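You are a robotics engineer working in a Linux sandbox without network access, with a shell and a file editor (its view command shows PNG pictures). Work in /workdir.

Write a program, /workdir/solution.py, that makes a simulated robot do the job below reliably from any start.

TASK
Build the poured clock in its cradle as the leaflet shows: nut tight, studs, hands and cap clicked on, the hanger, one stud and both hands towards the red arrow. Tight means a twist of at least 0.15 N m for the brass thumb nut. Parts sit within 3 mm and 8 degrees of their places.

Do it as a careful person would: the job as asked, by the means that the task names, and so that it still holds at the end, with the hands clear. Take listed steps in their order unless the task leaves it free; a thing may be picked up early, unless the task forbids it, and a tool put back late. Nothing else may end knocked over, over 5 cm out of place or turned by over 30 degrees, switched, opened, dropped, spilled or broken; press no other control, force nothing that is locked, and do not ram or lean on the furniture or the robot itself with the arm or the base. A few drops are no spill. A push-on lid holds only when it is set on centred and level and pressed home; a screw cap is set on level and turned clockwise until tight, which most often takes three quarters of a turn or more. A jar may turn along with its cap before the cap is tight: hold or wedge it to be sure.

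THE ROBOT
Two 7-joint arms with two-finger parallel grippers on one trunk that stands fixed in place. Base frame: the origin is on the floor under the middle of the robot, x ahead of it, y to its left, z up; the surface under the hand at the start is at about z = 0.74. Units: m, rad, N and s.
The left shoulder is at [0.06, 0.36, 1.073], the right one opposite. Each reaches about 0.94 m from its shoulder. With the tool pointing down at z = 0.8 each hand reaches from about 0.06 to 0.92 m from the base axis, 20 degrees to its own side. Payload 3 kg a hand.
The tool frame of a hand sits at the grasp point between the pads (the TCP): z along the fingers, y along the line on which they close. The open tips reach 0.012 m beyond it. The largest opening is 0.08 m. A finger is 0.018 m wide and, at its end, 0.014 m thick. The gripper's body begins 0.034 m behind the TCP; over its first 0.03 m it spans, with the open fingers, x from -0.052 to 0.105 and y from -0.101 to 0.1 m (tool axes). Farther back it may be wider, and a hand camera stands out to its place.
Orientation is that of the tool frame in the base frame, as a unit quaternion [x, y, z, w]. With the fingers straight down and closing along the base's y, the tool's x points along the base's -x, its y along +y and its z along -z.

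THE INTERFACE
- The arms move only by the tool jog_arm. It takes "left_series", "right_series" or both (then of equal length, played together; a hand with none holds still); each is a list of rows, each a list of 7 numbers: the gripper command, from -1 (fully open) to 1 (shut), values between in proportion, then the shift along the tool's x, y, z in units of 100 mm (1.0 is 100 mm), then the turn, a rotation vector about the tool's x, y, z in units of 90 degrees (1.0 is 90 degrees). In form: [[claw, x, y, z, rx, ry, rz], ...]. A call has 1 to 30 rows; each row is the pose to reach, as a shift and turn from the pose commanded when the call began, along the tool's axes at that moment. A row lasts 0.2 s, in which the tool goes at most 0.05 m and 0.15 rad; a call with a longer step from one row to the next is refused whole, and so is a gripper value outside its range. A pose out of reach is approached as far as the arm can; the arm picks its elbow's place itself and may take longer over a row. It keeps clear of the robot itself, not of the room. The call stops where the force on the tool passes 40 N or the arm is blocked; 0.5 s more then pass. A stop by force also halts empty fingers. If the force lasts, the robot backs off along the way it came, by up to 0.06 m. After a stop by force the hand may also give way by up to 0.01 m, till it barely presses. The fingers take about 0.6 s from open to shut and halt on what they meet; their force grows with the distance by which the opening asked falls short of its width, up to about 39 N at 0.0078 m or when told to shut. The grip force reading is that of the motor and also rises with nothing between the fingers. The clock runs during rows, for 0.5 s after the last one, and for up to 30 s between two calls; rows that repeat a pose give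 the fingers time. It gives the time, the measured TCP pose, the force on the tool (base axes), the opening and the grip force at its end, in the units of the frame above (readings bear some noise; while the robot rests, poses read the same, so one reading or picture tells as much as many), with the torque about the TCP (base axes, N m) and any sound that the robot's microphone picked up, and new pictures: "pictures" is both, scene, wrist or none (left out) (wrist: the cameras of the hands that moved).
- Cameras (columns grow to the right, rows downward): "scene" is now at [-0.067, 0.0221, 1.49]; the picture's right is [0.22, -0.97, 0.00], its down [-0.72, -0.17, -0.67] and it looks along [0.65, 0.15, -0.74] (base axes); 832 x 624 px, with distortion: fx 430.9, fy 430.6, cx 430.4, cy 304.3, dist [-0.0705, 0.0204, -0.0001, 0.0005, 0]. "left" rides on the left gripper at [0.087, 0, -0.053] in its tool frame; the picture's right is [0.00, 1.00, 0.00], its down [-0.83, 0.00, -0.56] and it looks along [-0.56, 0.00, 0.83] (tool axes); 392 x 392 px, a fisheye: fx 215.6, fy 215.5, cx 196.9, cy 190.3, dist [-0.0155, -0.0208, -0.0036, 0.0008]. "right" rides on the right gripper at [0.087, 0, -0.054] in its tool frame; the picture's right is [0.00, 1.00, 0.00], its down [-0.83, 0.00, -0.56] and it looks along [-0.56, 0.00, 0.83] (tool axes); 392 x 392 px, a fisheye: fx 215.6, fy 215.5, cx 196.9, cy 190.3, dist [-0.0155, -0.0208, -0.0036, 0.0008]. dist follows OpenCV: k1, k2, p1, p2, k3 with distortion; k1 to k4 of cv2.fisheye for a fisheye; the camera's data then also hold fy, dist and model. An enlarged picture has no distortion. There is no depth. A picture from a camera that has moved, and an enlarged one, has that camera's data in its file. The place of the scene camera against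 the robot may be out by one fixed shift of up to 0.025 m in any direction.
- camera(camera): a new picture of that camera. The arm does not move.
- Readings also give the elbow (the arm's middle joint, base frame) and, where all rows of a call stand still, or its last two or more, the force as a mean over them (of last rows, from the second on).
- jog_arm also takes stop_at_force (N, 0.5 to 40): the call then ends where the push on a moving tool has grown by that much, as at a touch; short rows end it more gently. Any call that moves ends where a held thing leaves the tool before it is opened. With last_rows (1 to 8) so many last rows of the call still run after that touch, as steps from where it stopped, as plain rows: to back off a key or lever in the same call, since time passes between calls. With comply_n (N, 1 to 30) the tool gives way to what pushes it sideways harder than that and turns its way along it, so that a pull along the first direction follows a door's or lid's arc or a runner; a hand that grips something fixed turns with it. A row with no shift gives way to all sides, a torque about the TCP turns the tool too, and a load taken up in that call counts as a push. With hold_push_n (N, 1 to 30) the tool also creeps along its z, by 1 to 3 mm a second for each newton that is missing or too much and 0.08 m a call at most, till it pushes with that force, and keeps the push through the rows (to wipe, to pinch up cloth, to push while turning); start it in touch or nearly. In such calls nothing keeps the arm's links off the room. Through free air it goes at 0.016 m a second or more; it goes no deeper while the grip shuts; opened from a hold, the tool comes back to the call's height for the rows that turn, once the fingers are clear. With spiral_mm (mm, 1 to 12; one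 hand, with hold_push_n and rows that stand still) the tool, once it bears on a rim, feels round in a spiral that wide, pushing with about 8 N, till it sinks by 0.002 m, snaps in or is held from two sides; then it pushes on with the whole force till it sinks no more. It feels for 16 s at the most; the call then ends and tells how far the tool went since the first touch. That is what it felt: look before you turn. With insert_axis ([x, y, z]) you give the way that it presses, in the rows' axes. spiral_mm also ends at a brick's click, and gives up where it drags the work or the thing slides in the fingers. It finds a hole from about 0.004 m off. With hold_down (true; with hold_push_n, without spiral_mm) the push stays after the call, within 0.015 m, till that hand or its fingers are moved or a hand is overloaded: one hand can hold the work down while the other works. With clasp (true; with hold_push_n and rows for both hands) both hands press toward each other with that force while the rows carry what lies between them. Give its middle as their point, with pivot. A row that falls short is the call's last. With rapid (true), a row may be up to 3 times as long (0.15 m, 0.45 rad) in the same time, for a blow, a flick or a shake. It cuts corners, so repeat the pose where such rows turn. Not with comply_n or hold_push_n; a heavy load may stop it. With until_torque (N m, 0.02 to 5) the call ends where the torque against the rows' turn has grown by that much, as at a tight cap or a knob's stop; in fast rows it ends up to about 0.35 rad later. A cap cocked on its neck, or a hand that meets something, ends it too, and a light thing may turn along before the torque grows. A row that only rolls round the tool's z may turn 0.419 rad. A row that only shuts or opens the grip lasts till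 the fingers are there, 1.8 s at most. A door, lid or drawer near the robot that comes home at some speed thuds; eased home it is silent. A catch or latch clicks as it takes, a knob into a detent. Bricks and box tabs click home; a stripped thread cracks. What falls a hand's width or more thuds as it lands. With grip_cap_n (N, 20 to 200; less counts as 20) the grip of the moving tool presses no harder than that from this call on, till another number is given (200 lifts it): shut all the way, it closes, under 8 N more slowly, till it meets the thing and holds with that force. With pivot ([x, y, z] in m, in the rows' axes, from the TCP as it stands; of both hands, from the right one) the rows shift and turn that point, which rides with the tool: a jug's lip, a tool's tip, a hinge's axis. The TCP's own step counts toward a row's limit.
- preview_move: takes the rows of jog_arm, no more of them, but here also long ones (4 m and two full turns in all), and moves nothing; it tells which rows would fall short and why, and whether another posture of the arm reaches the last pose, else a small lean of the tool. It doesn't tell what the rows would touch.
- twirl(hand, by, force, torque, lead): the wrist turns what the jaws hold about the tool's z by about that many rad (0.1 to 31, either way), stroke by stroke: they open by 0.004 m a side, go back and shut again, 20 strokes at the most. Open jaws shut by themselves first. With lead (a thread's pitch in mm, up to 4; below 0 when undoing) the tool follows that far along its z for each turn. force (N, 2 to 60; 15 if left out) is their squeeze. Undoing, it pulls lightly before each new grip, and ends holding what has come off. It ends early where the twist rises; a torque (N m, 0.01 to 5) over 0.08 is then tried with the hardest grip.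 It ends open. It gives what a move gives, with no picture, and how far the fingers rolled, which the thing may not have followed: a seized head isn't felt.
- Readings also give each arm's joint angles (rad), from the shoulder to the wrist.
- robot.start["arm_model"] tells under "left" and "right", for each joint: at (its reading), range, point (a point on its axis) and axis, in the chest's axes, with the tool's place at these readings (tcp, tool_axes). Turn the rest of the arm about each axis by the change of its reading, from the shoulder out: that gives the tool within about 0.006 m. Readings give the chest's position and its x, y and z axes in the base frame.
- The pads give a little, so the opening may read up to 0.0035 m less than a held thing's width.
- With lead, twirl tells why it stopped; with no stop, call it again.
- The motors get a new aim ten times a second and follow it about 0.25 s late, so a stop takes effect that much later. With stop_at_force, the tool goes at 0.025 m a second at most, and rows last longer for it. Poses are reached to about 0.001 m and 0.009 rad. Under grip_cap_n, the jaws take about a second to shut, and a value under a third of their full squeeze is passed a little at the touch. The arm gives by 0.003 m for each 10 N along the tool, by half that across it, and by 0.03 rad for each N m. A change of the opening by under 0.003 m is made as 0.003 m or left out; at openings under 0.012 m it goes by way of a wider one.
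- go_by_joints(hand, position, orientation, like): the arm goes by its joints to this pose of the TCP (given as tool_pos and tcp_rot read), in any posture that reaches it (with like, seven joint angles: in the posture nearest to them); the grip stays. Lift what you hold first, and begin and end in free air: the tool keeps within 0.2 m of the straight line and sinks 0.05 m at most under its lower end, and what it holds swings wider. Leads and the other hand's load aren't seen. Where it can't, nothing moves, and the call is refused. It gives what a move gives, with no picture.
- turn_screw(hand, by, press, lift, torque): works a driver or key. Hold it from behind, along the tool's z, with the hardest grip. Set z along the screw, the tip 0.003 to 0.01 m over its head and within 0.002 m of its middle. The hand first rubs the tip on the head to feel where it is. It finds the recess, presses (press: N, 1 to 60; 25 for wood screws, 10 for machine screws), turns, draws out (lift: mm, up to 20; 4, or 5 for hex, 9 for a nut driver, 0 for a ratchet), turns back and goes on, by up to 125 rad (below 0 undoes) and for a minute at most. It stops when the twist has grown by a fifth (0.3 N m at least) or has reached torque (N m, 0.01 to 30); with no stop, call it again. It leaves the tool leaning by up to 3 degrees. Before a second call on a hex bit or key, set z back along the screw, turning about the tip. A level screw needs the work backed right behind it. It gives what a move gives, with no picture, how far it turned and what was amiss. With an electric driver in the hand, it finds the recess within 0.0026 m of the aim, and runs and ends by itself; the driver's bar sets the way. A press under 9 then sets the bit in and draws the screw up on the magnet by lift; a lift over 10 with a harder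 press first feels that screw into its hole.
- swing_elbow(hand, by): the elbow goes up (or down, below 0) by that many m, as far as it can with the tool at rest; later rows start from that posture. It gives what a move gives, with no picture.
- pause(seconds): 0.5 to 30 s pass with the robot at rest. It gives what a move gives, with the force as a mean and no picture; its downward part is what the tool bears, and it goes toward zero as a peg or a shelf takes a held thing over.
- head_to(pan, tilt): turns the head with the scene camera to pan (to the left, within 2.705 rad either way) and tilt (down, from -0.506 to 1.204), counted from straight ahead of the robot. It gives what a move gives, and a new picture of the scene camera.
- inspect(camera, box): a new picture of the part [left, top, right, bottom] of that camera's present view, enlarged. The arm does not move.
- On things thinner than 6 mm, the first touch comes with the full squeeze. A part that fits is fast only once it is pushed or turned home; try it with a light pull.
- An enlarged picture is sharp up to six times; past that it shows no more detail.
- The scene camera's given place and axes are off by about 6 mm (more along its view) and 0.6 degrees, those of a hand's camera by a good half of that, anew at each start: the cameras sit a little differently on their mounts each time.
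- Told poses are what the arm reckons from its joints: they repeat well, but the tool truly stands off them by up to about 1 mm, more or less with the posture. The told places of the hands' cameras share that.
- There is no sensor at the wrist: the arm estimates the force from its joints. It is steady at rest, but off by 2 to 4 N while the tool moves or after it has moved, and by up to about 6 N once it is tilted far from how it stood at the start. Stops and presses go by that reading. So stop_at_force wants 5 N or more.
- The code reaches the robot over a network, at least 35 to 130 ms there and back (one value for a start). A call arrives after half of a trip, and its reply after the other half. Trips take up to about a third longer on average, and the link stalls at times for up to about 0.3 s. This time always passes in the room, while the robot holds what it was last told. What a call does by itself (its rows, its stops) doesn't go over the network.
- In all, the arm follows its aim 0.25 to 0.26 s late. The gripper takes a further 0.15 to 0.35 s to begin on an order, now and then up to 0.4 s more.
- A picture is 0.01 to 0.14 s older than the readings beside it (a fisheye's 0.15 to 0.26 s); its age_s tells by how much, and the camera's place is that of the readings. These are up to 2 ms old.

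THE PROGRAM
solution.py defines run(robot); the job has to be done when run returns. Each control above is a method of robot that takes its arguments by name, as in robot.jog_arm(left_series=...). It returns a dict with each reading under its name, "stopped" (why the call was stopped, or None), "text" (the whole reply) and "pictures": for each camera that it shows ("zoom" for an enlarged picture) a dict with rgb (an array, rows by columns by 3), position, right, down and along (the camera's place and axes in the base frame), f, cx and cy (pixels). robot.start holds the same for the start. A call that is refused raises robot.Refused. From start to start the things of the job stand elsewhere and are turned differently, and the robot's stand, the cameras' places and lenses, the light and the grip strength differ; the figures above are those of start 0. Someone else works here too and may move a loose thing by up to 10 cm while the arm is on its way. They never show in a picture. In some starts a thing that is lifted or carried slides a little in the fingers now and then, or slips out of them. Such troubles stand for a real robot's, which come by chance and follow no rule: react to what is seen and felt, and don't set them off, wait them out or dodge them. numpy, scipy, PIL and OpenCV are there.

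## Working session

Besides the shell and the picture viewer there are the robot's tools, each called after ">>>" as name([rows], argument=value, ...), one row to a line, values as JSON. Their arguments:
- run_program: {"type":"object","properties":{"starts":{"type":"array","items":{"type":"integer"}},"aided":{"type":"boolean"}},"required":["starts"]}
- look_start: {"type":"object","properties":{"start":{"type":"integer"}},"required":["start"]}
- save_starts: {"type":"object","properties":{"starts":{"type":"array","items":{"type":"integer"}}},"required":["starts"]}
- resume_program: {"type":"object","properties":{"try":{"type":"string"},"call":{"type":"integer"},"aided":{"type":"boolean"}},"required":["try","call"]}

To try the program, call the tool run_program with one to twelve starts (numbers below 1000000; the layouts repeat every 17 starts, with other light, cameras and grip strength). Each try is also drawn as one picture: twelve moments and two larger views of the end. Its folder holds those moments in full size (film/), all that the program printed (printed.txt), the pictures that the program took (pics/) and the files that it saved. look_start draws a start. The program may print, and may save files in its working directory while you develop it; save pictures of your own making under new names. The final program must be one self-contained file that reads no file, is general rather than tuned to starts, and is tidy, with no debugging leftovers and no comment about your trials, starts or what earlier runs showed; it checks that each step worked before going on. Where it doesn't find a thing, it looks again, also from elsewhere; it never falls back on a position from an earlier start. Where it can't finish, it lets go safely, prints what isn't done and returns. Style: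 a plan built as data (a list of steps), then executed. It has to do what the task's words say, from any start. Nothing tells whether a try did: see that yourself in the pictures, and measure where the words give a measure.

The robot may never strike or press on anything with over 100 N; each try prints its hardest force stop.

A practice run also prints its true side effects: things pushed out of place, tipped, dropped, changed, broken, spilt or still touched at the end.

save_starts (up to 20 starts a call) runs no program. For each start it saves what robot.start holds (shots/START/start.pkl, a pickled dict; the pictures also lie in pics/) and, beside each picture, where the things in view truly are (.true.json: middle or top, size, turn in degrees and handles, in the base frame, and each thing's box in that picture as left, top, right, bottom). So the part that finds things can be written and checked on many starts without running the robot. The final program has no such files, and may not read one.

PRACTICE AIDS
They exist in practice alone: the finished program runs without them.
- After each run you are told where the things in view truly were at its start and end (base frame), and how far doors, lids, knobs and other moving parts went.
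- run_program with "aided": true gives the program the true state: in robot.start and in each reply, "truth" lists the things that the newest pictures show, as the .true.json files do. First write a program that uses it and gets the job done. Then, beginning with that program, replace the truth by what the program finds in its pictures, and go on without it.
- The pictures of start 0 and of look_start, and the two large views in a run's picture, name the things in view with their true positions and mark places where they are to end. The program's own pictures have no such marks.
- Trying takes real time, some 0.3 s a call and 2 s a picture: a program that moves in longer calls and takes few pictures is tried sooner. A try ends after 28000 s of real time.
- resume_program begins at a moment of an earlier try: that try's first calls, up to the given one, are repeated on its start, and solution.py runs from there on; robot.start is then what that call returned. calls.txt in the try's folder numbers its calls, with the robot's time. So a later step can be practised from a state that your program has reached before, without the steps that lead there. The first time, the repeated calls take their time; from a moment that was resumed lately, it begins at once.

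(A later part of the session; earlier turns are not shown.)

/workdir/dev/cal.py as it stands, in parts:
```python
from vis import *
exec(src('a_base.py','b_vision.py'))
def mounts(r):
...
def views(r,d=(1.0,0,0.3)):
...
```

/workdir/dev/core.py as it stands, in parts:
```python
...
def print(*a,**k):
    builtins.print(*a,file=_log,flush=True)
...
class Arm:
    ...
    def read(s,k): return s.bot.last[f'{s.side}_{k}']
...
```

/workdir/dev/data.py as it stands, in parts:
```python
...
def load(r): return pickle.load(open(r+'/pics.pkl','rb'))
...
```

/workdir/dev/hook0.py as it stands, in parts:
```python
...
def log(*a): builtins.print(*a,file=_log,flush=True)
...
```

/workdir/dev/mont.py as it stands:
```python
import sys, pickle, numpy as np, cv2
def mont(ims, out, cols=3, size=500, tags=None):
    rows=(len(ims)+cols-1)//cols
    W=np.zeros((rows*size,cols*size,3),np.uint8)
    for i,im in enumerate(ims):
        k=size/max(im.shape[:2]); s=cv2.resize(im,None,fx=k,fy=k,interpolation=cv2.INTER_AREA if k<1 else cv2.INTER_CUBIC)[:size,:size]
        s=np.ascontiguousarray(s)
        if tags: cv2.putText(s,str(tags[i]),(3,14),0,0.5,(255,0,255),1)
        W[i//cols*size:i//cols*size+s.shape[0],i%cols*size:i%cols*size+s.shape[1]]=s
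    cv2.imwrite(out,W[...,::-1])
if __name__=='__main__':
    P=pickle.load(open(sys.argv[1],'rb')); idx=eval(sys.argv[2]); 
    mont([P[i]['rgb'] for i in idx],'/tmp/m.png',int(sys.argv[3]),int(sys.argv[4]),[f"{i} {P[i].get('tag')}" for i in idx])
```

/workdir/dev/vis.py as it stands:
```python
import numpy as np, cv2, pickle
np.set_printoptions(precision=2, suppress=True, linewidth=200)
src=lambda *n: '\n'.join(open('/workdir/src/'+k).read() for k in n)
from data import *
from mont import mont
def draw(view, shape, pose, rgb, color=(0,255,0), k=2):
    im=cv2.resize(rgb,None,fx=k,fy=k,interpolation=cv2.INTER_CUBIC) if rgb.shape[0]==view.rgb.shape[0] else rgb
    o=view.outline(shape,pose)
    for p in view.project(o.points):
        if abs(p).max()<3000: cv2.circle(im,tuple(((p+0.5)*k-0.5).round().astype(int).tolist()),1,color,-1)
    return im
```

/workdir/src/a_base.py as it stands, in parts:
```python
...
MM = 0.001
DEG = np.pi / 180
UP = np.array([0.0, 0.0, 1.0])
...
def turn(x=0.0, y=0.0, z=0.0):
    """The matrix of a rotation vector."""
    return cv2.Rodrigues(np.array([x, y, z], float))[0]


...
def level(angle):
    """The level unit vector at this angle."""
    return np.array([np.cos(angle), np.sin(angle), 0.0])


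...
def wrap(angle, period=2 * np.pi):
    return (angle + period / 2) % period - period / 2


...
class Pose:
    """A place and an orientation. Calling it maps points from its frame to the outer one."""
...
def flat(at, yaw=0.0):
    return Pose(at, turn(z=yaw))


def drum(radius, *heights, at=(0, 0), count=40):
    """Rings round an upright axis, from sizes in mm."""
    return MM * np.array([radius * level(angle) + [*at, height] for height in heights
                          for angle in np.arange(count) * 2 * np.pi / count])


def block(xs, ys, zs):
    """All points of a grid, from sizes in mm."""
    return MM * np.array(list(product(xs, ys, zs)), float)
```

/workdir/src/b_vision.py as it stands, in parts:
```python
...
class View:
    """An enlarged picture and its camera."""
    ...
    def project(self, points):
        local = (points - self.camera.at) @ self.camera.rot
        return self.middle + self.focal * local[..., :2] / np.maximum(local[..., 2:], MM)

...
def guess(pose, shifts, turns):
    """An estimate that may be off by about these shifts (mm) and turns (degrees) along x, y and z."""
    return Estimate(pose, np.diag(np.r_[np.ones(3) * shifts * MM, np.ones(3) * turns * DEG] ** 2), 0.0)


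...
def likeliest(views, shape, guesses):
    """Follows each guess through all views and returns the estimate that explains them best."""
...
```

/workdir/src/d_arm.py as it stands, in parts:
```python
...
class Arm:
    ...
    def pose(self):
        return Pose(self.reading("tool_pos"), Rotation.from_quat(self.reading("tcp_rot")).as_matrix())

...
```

```bash
cd /workdir/src; cat > c_parts.py <<'EOF'


# ---------------------------------------------------------------- the parts

# A part's frame has its origin in the middle of the underside (for a stud: of its head), z along the shaft
# and x towards the hanger, the arrow or the tip.

def pointer(cue, length):
    blade = np.vstack([block([x], [-half, half], [1.5, 4]) for x, half in ((4, 4.5), (length - 8, 3.5), (length, 0))])
    return [(cue, blade), (cue, drum(8.2, 0, 4))]


def facing_sides():
    """The edges of both finger pads, fully open, as their own camera sees them (tool frame)."""
    edges = MM * np.array([[(9.3, 41.5, 9.35), (9.3, 46.5, 9.35)], [(9.7, 48.75, 8.3), (9.7, 48.9, -4.2)],
                           [(8.5, 48, -5.7), (-6.5, 47.85, -5.7)], [(-7.6, 46, -5.63), (-7.6, 42, -5.63)]])
    return [("dark", (edge * [1, side, 1])[::side]) for edge in edges for side in (1, -1)]


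PADS = facing_sides()
CASE = np.vstack([block([-27.7, 27.7], [-26.5, 26.5], [1, 14.6]), block([-26.5, 26.5], [-27.7, 27.7], [1, 14.6]),
                  block([-26.5, 26.5], [-26.5, 26.5], [0, 15.7])])
HANGER = block([28, 46], [-8, 8], [0, 2])
POSTS = [drum(6.7, 21, 45.6, at=corner) for corner in product((-50, 50), repeat=2)]
SHAPES = {
    "cradle": [("dark", post) for post in POSTS],
    "movement": [("dark", CASE), ("brass", drum(4.6, 16, 30)), (None, drum(2.5, 31, 38)), ("brass", drum(1.5, 38, 47))],
    "face": [("blue", drum(85, 0, 6, count=90))],
    "nut": [("brass", drum(11.2, 0, 9.1)), ("dark", drum(4.3, 9.1))],
    "stud": [("brass", np.vstack([drum(2, 0, -3.5), drum(1.2, -5)])),
             ("brass", np.vstack([drum(6.42, 0.15, 8.3), drum(5.8, 8.95)]))],
    "yellow hand": pointer("brass", 42.7),
    "white hand": pointer("white", 60.8),
    "cap": [("red", np.vstack([drum(6.46, 0.1, 8.1), drum(5.8, 8.75)]))],
}
EOF
cd ../dev; sed -i "s/exec(src('a_base.py','b_vision.py'))/exec(src('a_base.py','b_vision.py','c_parts.py'))/" cal.py; cat > t7.py <<'EOF'
from cal import *
import time
def stud_guesses(p):
    rots=[np.eye(3),turn(x=np.pi)]+[turn(z=a)@turn(y=np.pi/2) for a in np.arange(12)*np.pi/6]
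    return [guess(Pose(p-r[:,2]*4.5*MM,r),(2,2,2),(.3,.3,.3) if i<2 else (.5,.5,10)) for i,r in enumerate(rots)]
def tilts(pose,angle,n,sh,sy):
    return [guess(pose,sh,(4,4,sy))]+[guess(Pose(pose.at,turn(*level(a)*angle)@pose.rot),sh,(6,6,sy)) for a in np.arange(n)*2*np.pi/n]
rng=np.random.default_rng(0); ims=[];tags=[]
for r in RUNS:
    P=views(r)
    for a,b in zip(P[7::2],P[8::2]):
        t=a['thing']; k=a['tag']; V=[a['view'],b['view']]; c=np.array(t['centre']); t0=time.time()
        if k=='stud':
            S=SHAPES[k]; e=likeliest(V,S,[guess(Pose(c+rng.normal(0,.003,3)),(6,6,5),.1)])
            G=stud_guesses(e.pose([0,0,4.5*MM])); A=[likeliest(V,S,[g]) for g in G]; e=likeliest(V,S,G); cen=e.pose([0,0,.002])
            sups=[A[0].support,A[1].support,max(x.support for x in A[2:])]
            if t['tilt']>0 or e.pose.tilt>.1 or sorted(sups)[-1]-sorted(sups)[-2]<0.12:
                print(num(r),k,t['tilt'],round(e.pose.tilt/DEG),(cen-c)*1000,np.array(sups),round(time.time()-t0,2)); ims.append(draw(V[1],S,e.pose,b['rgb'])[150:650,150:650]); tags.append(num(r))
        if k=='nut':
            S=SHAPES[k]; e=likeliest(V,S,tilts(Pose(c+rng.normal(0,.003,3)-.004*UP),26*DEG,6,(6,6,4),.1))
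            print(num(r),k,t['tilt'],round(e.pose.tilt/DEG,1),(e.pose([0,0,.0045])-c)*1000,round(e.support,2),round(time.time()-t0,2))
        if k=='movement':
            S=SHAPES[k]; p=c+rng.normal(0,.003,3)-.024*UP
            e=likeliest(V,S,[guess(flat(p,y*DEG),(8,8,4),(6,6,6)) for y in range(0,90,15)])
            q=round(wrap((t['yaw']+90)*DEG-e.pose.yaw)/(np.pi/2)); pose=e.pose@flat((0,0,0),q*np.pi/2)
            print(num(r),k,t['tilt'],round(e.pose.tilt/DEG,1),(pose([0.009,0,.024])-c)*1000,round(wrap((t['yaw']+90)*DEG-pose.yaw)/DEG,1),round(e.support,2),round(time.time()-t0,2))
mont(ims[:18],'/tmp/m.png',6,300,tags)
EOF
time python3 t7.py | sort -k2,2 -s
```

```text
0 movement 0 0.3 [ 0.03  0.15 -0.29] -0.5 0.86 0.31
11 movement 0 0.2 [ 0.06  0.11 -0.05] -0.1 0.87 0.26
18 movement 0 0.2 [-1.47  0.05  0.17] 0.2 0.95 0.25
19 movement 0 0.5 [ 0.42 -0.55 -1.54] -0.7 0.86 0.3
20 movement 10 9.6 [ 0.72 -0.38 -0.29] -0.0 0.85 0.24
21 movement 0 0.4 [ 0.33  0.4  -0.25] 0.1 0.92 0.26
22 movement 12 11.9 [-0.06 -0.24  0.26] 0.4 0.8 0.24
23 movement 0 0.9 [ 1.19 -0.13 -1.17] -0.6 0.94 0.23
24 movement 0 0.1 [ 0.06 -0.21 -0.62] 0.3 0.91 0.25
25 movement 8 7.9 [-1.04 -0.68  0.79] -0.3 0.88 0.23
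26 movement 0 0.9 [-0.47  0.76  0.01] -0.4 0.87 0.27
27 movement 11 11.2 [-0.05  0.31 -0.09] -0.7 0.88 0.22
29 movement 8 7.6 [ 1.09 -0.1  -0.13] -0.8 0.92 0.24
32 movement 0 0.0 [-0.43 -0.59 -1.04] -0.1 0.93 0.25
0 nut 26 27.3 [-1.91 -0.63  1.54] 0.65 0.35
11 nut 25 26.0 [-0.9  -0.27 -0.29] 0.84 0.28
18 nut 0 0.7 [-0.82 -0.73 -0.13] 0.88 0.25
19 nut 31 30.8 [ 0.23  0.01 -0.57] 0.88 0.28
20 nut 0 1.1 [-0.79  0.12  0.55] 0.88 0.23
21 nut 0 0.2 [ 0.91 -0.05 -0.02] 0.89 0.26
22 nut 28 27.1 [-1.63  0.98  1.69] 0.62 0.28
23 nut 0 0.6 [0.09 0.21 0.47] 0.88 0.23
24 nut 0 0.5 [-0.12  0.62  0.19] 0.87 0.25
25 nut 0 0.1 [ 0.63 -0.65  1.48] 0.92 0.24
26 nut 0 0.1 [ 0.95 -0.33  0.43] 0.85 0.24
27 nut 0 0.6 [-0.39 -0.66  0.5 ] 0.8 0.26
29 nut 0 0.6 [-0.43 -0.11  0.21] 0.89 0.23
32 nut 0 0.5 [-0.06 -0.69  0.45] 0.89 0.27
0 stud 0 0 [0.02 0.22 0.6 ] [0.88 0.88 0.45] 0.79
0 stud 0 0 [-0.38 -0.03  0.74] [0.94 0.94 0.43] 0.79
0 stud 0 0 [-0.33  0.05  0.12] [0.92 0.92 0.44] 0.75
0 stud 0 0 [-0.36 -0.1   0.42] [0.93 0.93 0.53] 0.81
11 stud 0 0 [-0.12 -0.02 -0.2 ] [0.91 0.91 0.5 ] 0.68
11 stud 0 0 [ 0.16 -0.01 -0.85] [0.92 0.92 0.51] 0.64
11 stud 90 90 [ 1.34 -0.73 -1.79] [0.18 0.16 0.57] 0.52
11 stud 0 0 [-0.24  0.5  -0.57] [0.92 0.92 0.52] 0.61
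18 stud 0 0 [-0.8  -0.56 -0.48] [0.94 0.93 0.49] 0.7
18 stud 0 0 [-0.79 -0.73 -0.79] [0.87 0.87 0.49] 0.71
18 stud 90 90 [-0.05 -1.18 -1.51] [0.19 0.18 0.69] 0.51
18 stud 0 0 [ 0.16 -0.67 -0.5 ] [0.89 0.88 0.53] 0.7
19 stud 0 0 [ 0.47  0.37 -0.11] [0.93 0.93 0.47] 0.64
19 stud 180 180 [ 0.02 -0.47  0.96] [0.89 0.9  0.46] 0.65
19 stud 0 0 [-0.57 -0.38  0.23] [0.91 0.91 0.49] 0.64
19 stud 0 0 [-0.45 -0.52  0.68] [0.84 0.78 0.62] 0.59
20 stud 0 180 [-0.92  0.34  5.29] [0.81 0.82 0.47] 0.65
20 stud 0 180 [-0.17  0.18  3.37] [0.89 0.89 0.48] 0.65
20 stud 0 0 [ 0.06 -0.24 -0.14] [0.92 0.92 0.48] 0.6
20 stud 0 0 [-0.25  0.16  0.25] [0.9  0.9  0.46] 0.63
21 stud 0 0 [0.1  0.09 0.06] [0.94 0.93 0.5 ] 0.66
21 stud 0 0 [-0.08 -0.21 -0.12] [0.91 0.9  0.5 ] 0.73
21 stud 0 0 [-0.04  0.01 -0.27] [0.93 0.93 0.5 ] 0.71
21 stud 0 0 [ 0.41 -0.05 -0.49] [0.93 0.92 0.51] 0.65
22 stud 0 0 [-0.58  0.86 -0.22] [0.93 0.93 0.46] 0.63
22 stud 0 0 [ 0.12  0.61 -0.21] [0.91 0.9  0.5 ] 0.68
22 stud 0 0 [-0.57  0.81 -0.18] [0.92 0.92 0.46] 0.66
22 stud 0 0 [ 0.26  1.53 -0.51] [0.91 0.91 0.5 ] 0.63
23 stud 90 90 [ 0.7  -0.09  0.73] [0.47 0.45 0.86] 0.62
23 stud 0 0 [0.23 0.34 0.37] [0.86 0.85 0.5 ] 0.67
23 stud 0 0 [0.5  0.75 0.42] [0.92 0.92 0.53] 0.64
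23 stud 0 0 [-0.21  0.78  0.95] [0.89 0.89 0.53] 0.68
24 stud 0 0 [-0.28  0.05  0.13] [0.93 0.93 0.48] 0.73
24 stud 0 0 [-0.07  0.06 -0.36] [0.92 0.92 0.55] 0.69
24 stud 0 0 [ 0.1   0.23 -0.36] [0.92 0.91 0.51] 0.69
24 stud 0 0 [ 0.    0.22 -0.55] [0.86 0.86 0.52] 0.66
25 stud 0 0 [0.2  0.08 1.42] [0.86 0.85 0.55] 0.68
25 stud 0 0 [0.57 0.39 1.43] [0.86 0.76 0.55] 0.53
25 stud 0 0 [ 0.77 -0.21  1.2 ] [0.89 0.89 0.52] 0.65
25 stud 180 180 [ 0.34 -0.38  0.79] [0.76 0.8  0.49] 0.54
26 stud 0 0 [-0.05 -1.22  0.68] [0.93 0.93 0.54] 0.7
26 stud 0 0 [ 0.32 -0.89  0.45] [0.93 0.93 0.54] 0.65
26 stud 0 0 [-0.24 -0.96  0.49] [0.93 0.93 0.49] 0.64
26 stud 90 90 [ 0.12 -1.35  0.59] [0.35 0.34 0.79] 0.59
27 stud 0 0 [ 0.01 -0.09 -0.23] [0.94 0.93 0.48] 0.7
27 stud 0 0 [-0.11 -0.44 -0.01] [0.92 0.91 0.55] 0.73
27 stud 0 0 [ 0.06 -0.45 -0.3 ] [0.94 0.93 0.5 ] 0.7
27 stud 0 0 [ 0.2  -0.03 -0.5 ] [0.92 0.89 0.49] 0.67
29 stud 0 0 [-0.17 -0.05 -0.29] [0.93 0.93 0.51] 0.63
29 stud 0 0 [-0.51 -0.39  0.28] [0.92 0.92 0.48] 0.66
29 stud 0 0 [ 0.28 -0.06 -0.27] [0.78 0.72 0.52] 0.56
29 stud 0 0 [-1.17 -0.39  1.1 ] [0.91 0.9  0.46] 0.6
32 stud 180 180 [-0.44 -0.11  0.67] [0.85 0.87 0.49] 0.69
32 stud 0 0 [-0.18 -0.34  0.46] [0.85 0.8  0.53] 0.71
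32 stud 0 0 [-0.43 -0.68  0.5 ] [0.93 0.92 0.54] 0.72
32 stud 0 0 [-0.09 -0.43  0.27] [0.93 0.93 0.54] 0.71
real	0m45.413s
user	0m46.544s
sys	0m0.947s
```

```bash
cd /workdir/dev; cat > t8.py <<'EOF'
from cal import *
import time
def stud_guesses(p):
    rots=[np.eye(3)]+[turn(z=a)@turn(y=np.pi/2) for a in np.arange(12)*np.pi/6]
    return [guess(Pose(p-r[:,2]*4.5*MM,r),(2,2,2),(.3,.3,.3) if i<1 else (.5,.5,10)) for i,r in enumerate(rots)]
rng=np.random.default_rng(0); ims=[];tags=[]; R={0:[],180:[]}
for r in RUNS:
    P=views(r)
    for a,b in zip(P[7::2],P[8::2]):
        t=a['thing']; k=a['tag']; V=[a['view'],b['view']]; c=np.array(t['centre']); t0=time.time()
        if k=='stud':
            S=SHAPES[k]; e=likeliest(V,S,[guess(Pose(c+rng.normal(0,.003,3)),(6,6,5),.1)])
            if t['tilt']==90:
                for p in (a,b):
                    e2=likeliest([p['view']],S,stud_guesses(e.pose([0,0,4.5*MM])))
                    ims.append(draw(p['view'],S,e2.pose,p['rgb'])[150:650,150:650]); tags.append(f'{num(r)} {e2.support:.2f}')
            else:
                out=[]
                for v in V:
                    pts=np.vstack([drum(q,9,count=24) for q in (1,2,3,4)]); px=v.project(e.pose(pts)).astype(np.float32)
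                    g=np.log(cv2.remap(v.rgb,px[None],None,cv2.INTER_LINEAR)[0].sum(1)); A=np.c_[pts[:,:2],np.ones(len(g))]
                    out.append((g-A@np.linalg.lstsq(A,g,rcond=None)[0]).std())
                R[t['tilt']].append(out)
print(np.array(R[0]).max(0)*100,np.array(R[0]).mean(0)*100,np.array(R[180])*100)
mont(ims,'/tmp/m.png',4,450,tags)
EOF
time python3 t8.py
```

```text
[10.52  1.45] [1.04 0.82] [[11.    9.36]
 [11.2  12.14]
 [10.91 12.11]]
real	0m4.575s
user	0m4.728s
sys	0m0.217s
```

View /tmp/m.png

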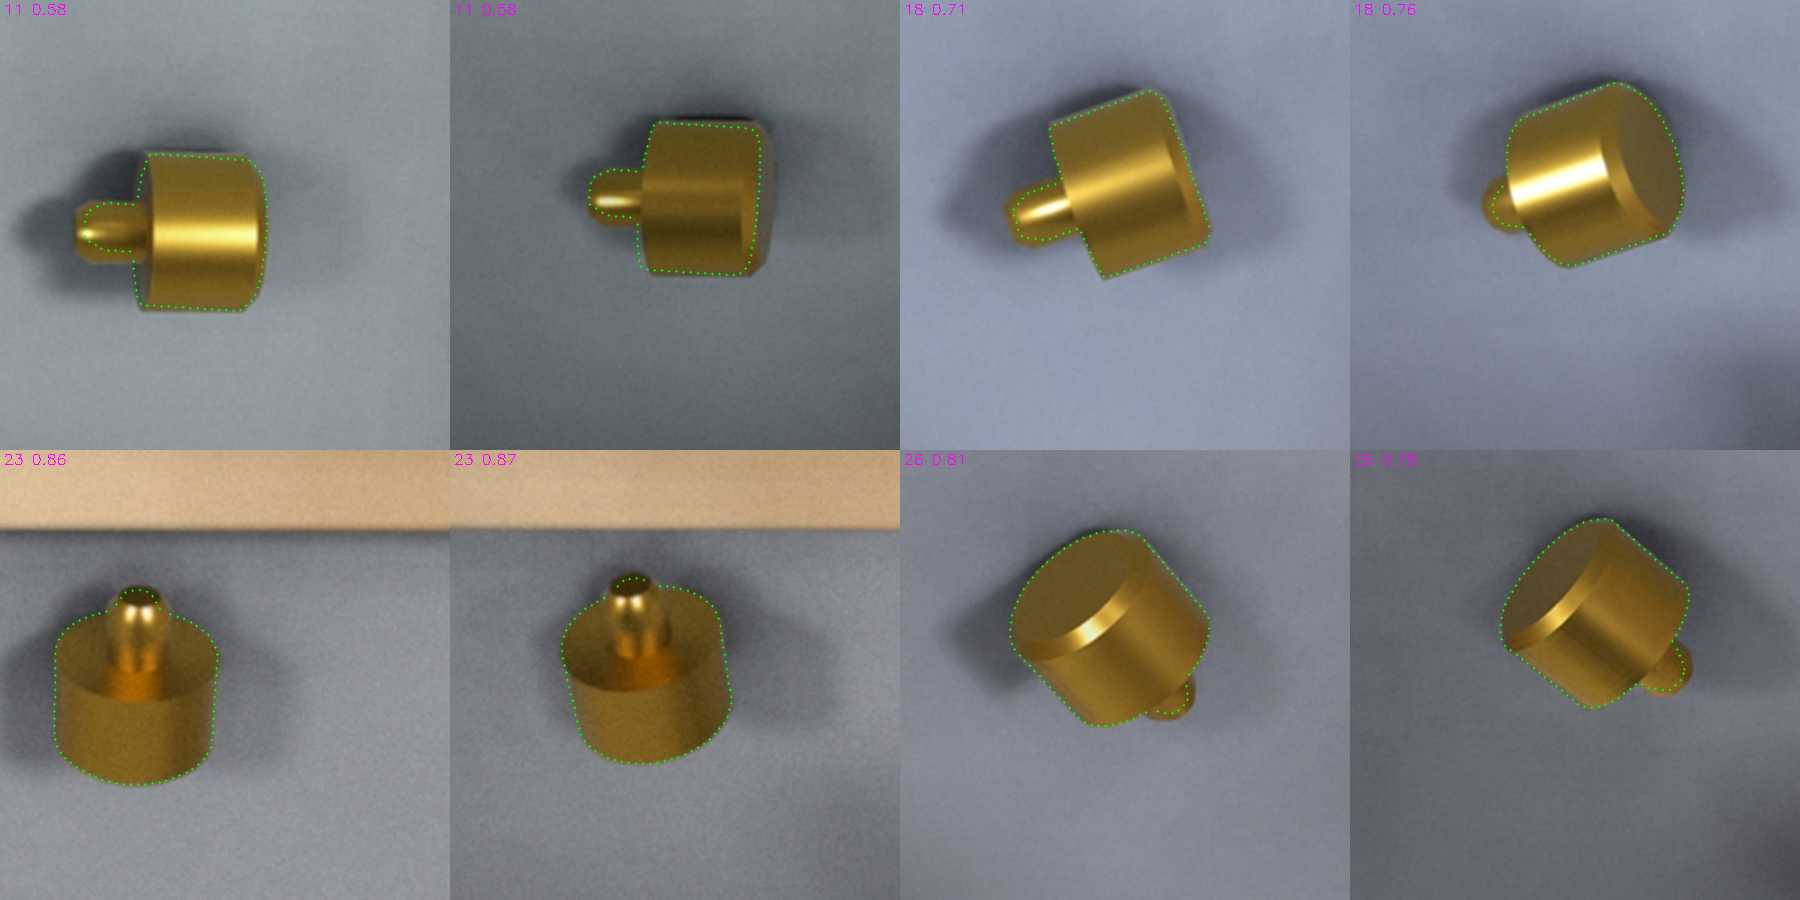

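```bash
cd /workdir/dev; python3 - <<'EOF'
s=open('../src/c_parts.py').read()
s=s.replace('np.vstack([drum(2, 0, -3.5), drum(1.2, -5)])','np.vstack([drum(2.45, 0, -4), drum(1.5, -5.4)])').replace('drum(6.42, 0.15, 8.3), drum(5.8, 8.95)','drum(6.42, 0, 8), drum(5.7, 8.7)')
open('../src/c_parts.py','w').write(s)
EOF
python3 t8.py; cat > t9.py <<'EOF'
from cal import *
ims=[]
for r in RUNS:
    P=load(r); T=P[4]['all']; V=[View(P[5]),View(P[6])]
    if num(r) in (22,25):
        X,Y=np.meshgrid(np.arange(1.05,0.28,-0.001),np.arange(0.68,-0.62,-0.001),indexing='ij'); pts=np.dstack([X,Y,0*X+0.749])
        o=[cv2.remap(v.rgb,v.project(pts).astype(np.float32),None,cv2.INTER_LINEAR) for v in V]
        im=np.where((Y>0.03)[...,None],o[0],o[1]); tab=np.median(im[(X>0.35)&(X<0.9)&(abs(Y)<0.5)],0); print(tab)
        n=im/tab; R,G,B=cv2.split(n)
        ims.append(np.hstack([np.clip(n*140,0,255),cv2.applyColorMap(np.clip((1-G/R)*600,0,255).astype(np.uint8),cv2.COLORMAP_TURBO)[...,::-1]])[100:620])
        ims.append(np.hstack([cv2.applyColorMap(np.clip((1-B/np.maximum(R,G))*255,0,255).astype(np.uint8),cv2.COLORMAP_TURBO)[...,::-1],cv2.applyColorMap(np.clip(B*128,0,255).astype(np.uint8),cv2.COLORMAP_TURBO)[...,::-1]])[100:620])
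cv2.imwrite('/tmp/m.png',cv2.resize(np.vstack(ims).astype(np.uint8),None,fx=.75,fy=.75,interpolation=cv2.INTER_AREA)[...,::-1])
import json,glob
for f in glob.glob('/workdir/shots/0/pics/*scene*.true.json'): print([t for t in json.load(open(f)) if 'leaf' in str(t)] if isinstance(json.load(open(f)),list) else [t for t in json.load(open(f)).get('things',[]) if 'leaf' in str(t)])
print([t for t in T if 'leaf' in t['name']])
c=P[4]; im=c['rgb']
def hit(u,v,z):
    d=np.array([(u-c['cx'])/c['f'],(v-c['cy'])/c['f']]); r2=d@d; d=d/(1+c['dist'][0]*r2); ray=np.array([c['right'],c['down'],c['along']]).T@np.r_[d,1]; return c['position']+ray*(z-c['position'][2])/ray[2]
m=(im.min(2)>190)[:300,300:600].astype(np.uint8); n,l,st,_=cv2.connectedComponentsWithStats(cv2.morphologyEx(m,cv2.MORPH_CLOSE,np.ones((5,5)))); k=st[1:,4].argmax()+1; x,y,w,h,_=st[k]; print(hit(300+x+w/2,y,1.005),hit(300+x+w/2,y+h,0.74))
EOF
python3 t9.py
```

```text
[6.36 1.54] [0.97 0.8 ] [[11.54  9.85]
 [11.57 11.95]
 [10.5  12.51]]
[161.41 161.2  150.84]
[147.56 146.57 144.88]
[]
[]
[ 1.11 -0.08  1.  ] [ 0.96 -0.08  0.74]/workdir/dev/t9.py:10: RuntimeWarning: invalid value encountered in divide
  ims.append(np.hstack([np.clip(n*140,0,255),cv2.applyColorMap(np.clip((1-G/R)*600,0,255).astype(np.uint8),cv2.COLORMAP_TURBO)[...,::-1]])[100:620])
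/workdir/dev/t9.py:10: RuntimeWarning: invalid value encountered in cast
  ims.append(np.hstack([np.clip(n*140,0,255),cv2.applyColorMap(np.clip((1-G/R)*600,0,255).astype(np.uint8),cv2.COLORMAP_TURBO)[...,::-1]])[100:620])
/workdir/dev/t9.py:11: RuntimeWarning: invalid value encountered in divide
  ims.append(np.hstack([cv2.applyColorMap(np.clip((1-B/np.maximum(R,G))*255,0,255).astype(np.uint8),cv2.COLORMAP_TURBO)[...,::-1],cv2.applyColorMap(np.clip(B*128,0,255).astype(np.uint8),cv2.COLORMAP_TURBO)[...,::-1]])[100:620])
/workdir/dev/t9.py:11: RuntimeWarning: invalid value encountered in cast
  ims.append(np.hstack([cv2.applyColorMap(np.clip((1-B/np.maximum(R,G))*255,0,255).astype(np.uint8),cv2.COLORMAP_TURBO)[...,::-1],cv2.applyColorMap(np.clip(B*128,0,255).astype(np.uint8),cv2.COLORMAP_TURBO)[...,::-1]])[100:620])
```

View /tmp/m.png

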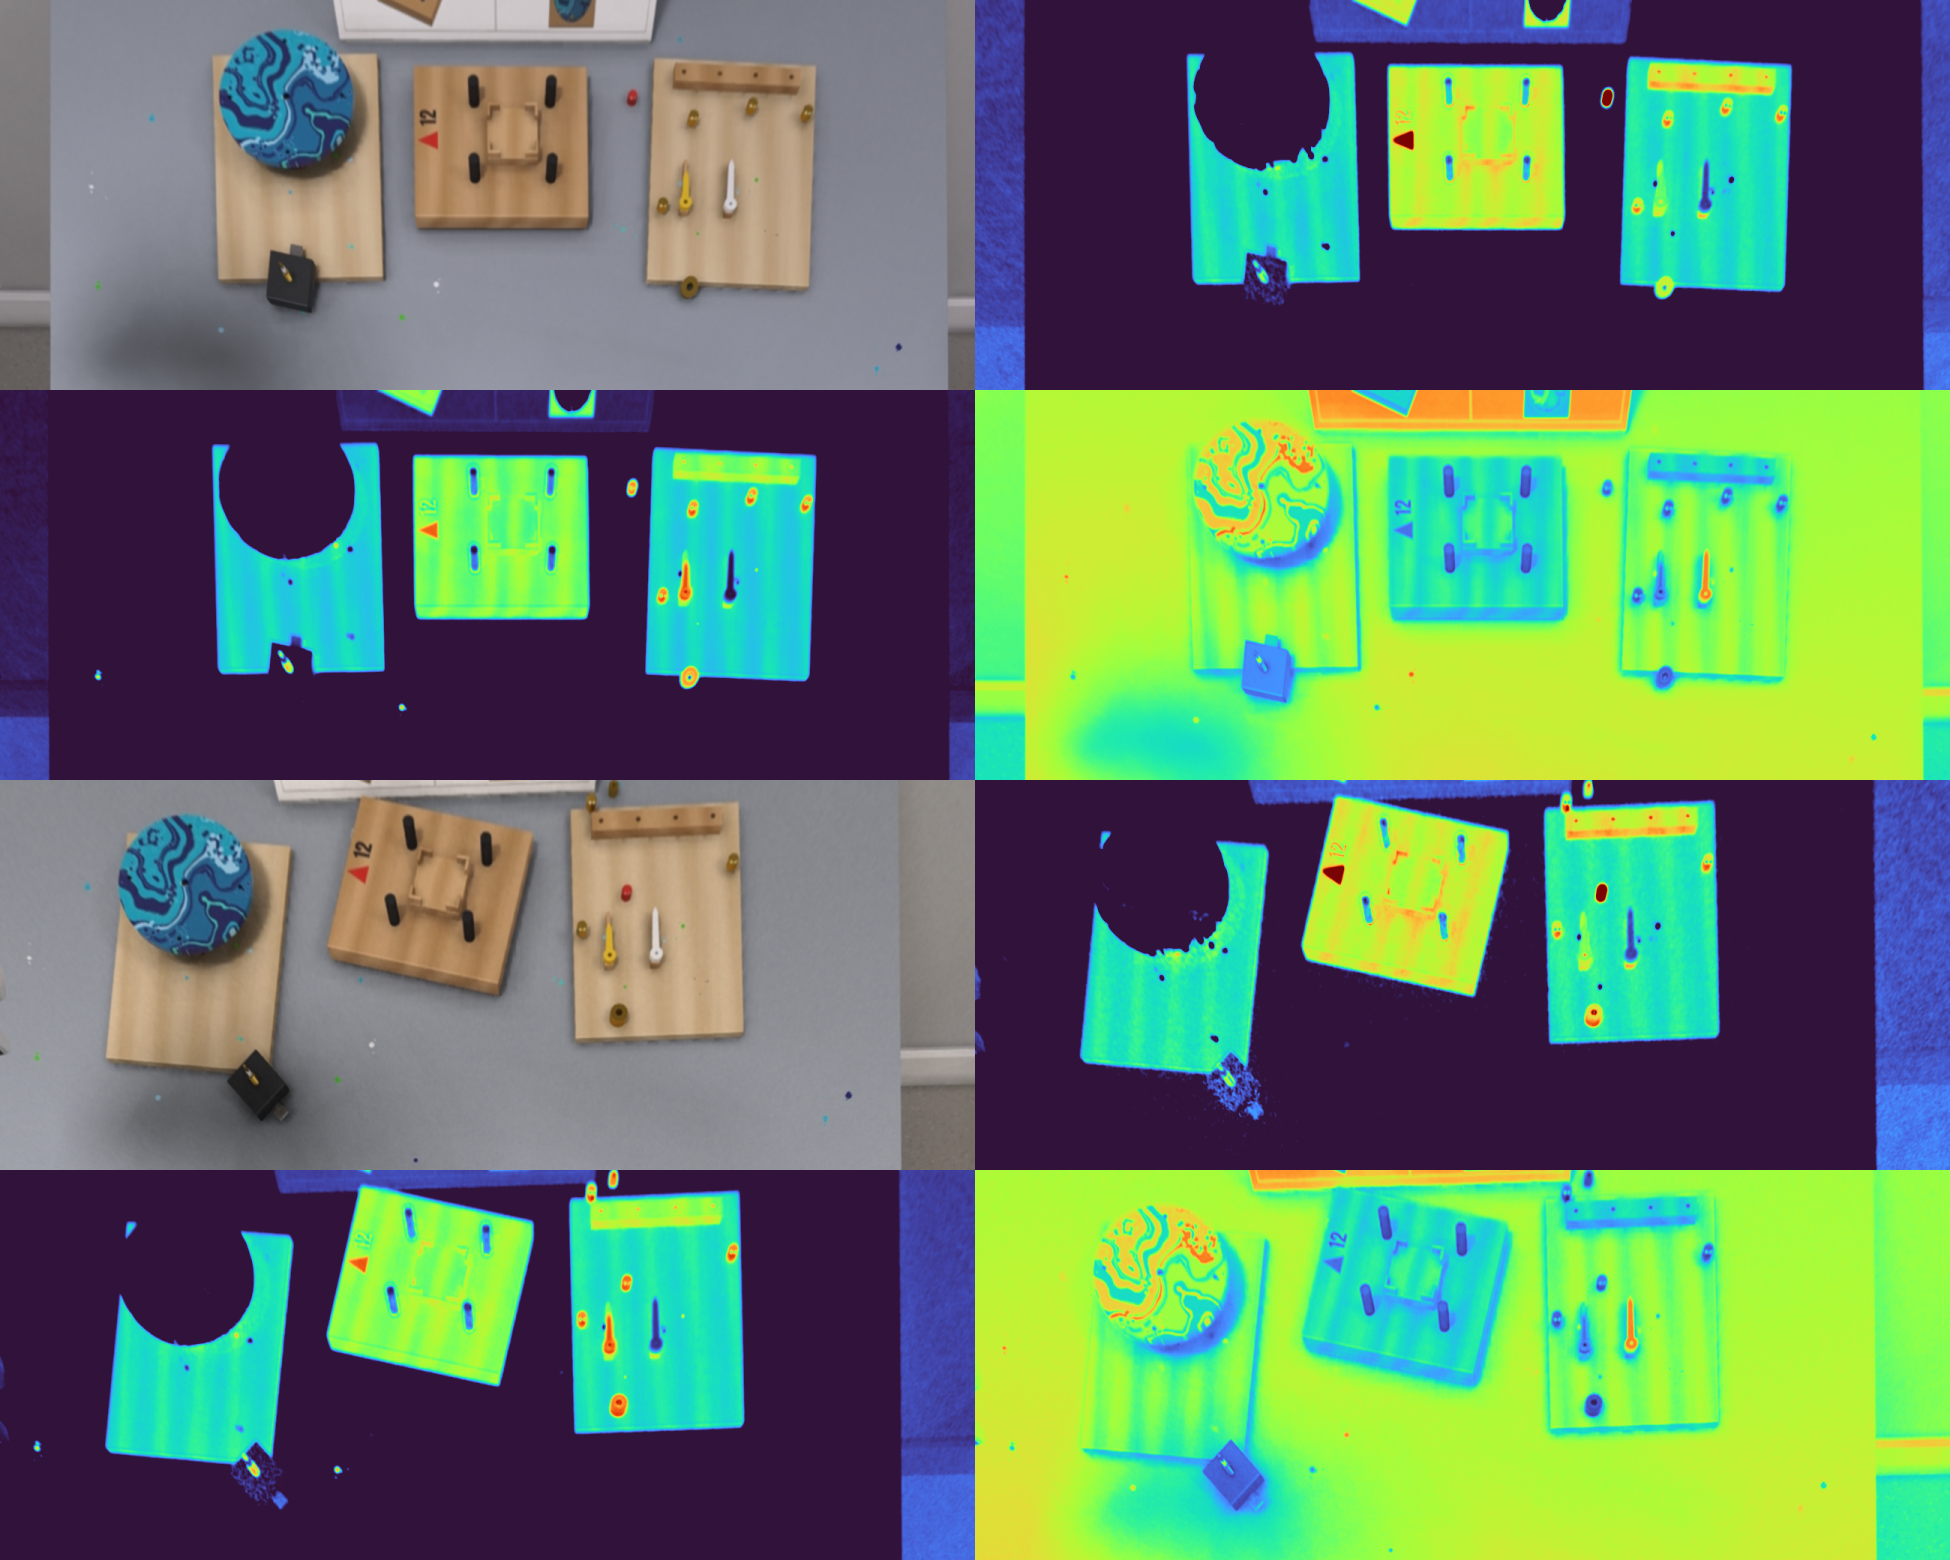

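```bash
cd /workdir/dev; python3 -c "
import pickle
from mont import mont
ims=[];tags=[]
for r in ('011','012','013','014','022'):
    P=pickle.load(open(f'../runs/{r}_start4/pics.pkl','rb'))
    print(r,[(i,p.get('tag'),p.get('cam')) for i,p in enumerate(P)][:40])
"
```

```text
011 [(0, 'under', 'left'), (1, 'lever', 'left'), (2, 'clamp', 'left'), (3, 'align', 'left'), (4, 'align', 'left'), (5, 'lift', 'left'), (6, 'lift', 'left'), (7, 'stand', 'scene'), (8, 'hover', 'scene'), (9, 'hover', 'left'), (10, 'onpin', 'scene'), (11, 'lower', 'left'), (12, 'lower', 'left'), (13, 'lower', 'left'), (14, 'lower', 'left'), (15, 'end', 'scene')]
012 [(0, 'spun', 'left'), (1, 'held', 'right'), (2, 'over', 'right'), (3, 'on', 'right'), (4, 'tw', 'right'), (5, 'tw', 'right'), (6, 'tw', 'right'), (7, 'tw', 'right'), (8, 'tw', 'right'), (9, 'tw', 'right'), (10, 'tw', 'right'), (11, 'tw', 'right')]
013 [(0, 'tw', 'right'), (1, 'tw', 'right'), (2, 'tw', 'right'), (3, 'tw', 'right'), (4, 'tw', 'right'), (5, 'tw', 'right')]
014 [(0, 'face', 'right'), (1, 'stud', 'right'), (2, 'stud', 'right'), (3, 'stud', 'right'), (4, 'held', 'right'), (5, 'over', 'right'), (6, 'on', 'right'), (7, 'in', 'right'), (8, 'done', 'right')]
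022 [(0, 'hub', 'right'), (1, 'hub', 'right'), (2, 'held', 'right'), (3, 'over', 'right'), (4, 'on', 'right'), (5, 'on', 'right'), (6, 'done', 'right'), (7, 'done', 'right'), (8, 'done', 'right'), (9, 'done', 'right'), (10, 'done', 'right'), (11, 'done', 'right'), (12, 'done', 'right'), (13, 'done', 'right'), (14, 'done', 'right'), (15, 'done', 'right')]
```

```bash
cd /workdir/dev; python3 -c "
import pickle
from mont import mont
L=lambda r:pickle.load(open(f'../runs/{r}_start4/pics.pkl','rb'))
sel=[('011',6),('011',9),('012',0),('012',2),('014',0),('014',5),('022',3),('022',6)]
mont([L(r)[i]['rgb'] for r,i in sel],'/tmp/m.png',4,450,[f'{r} {i}' for r,i in sel])
"
```

```text
(no output)
```

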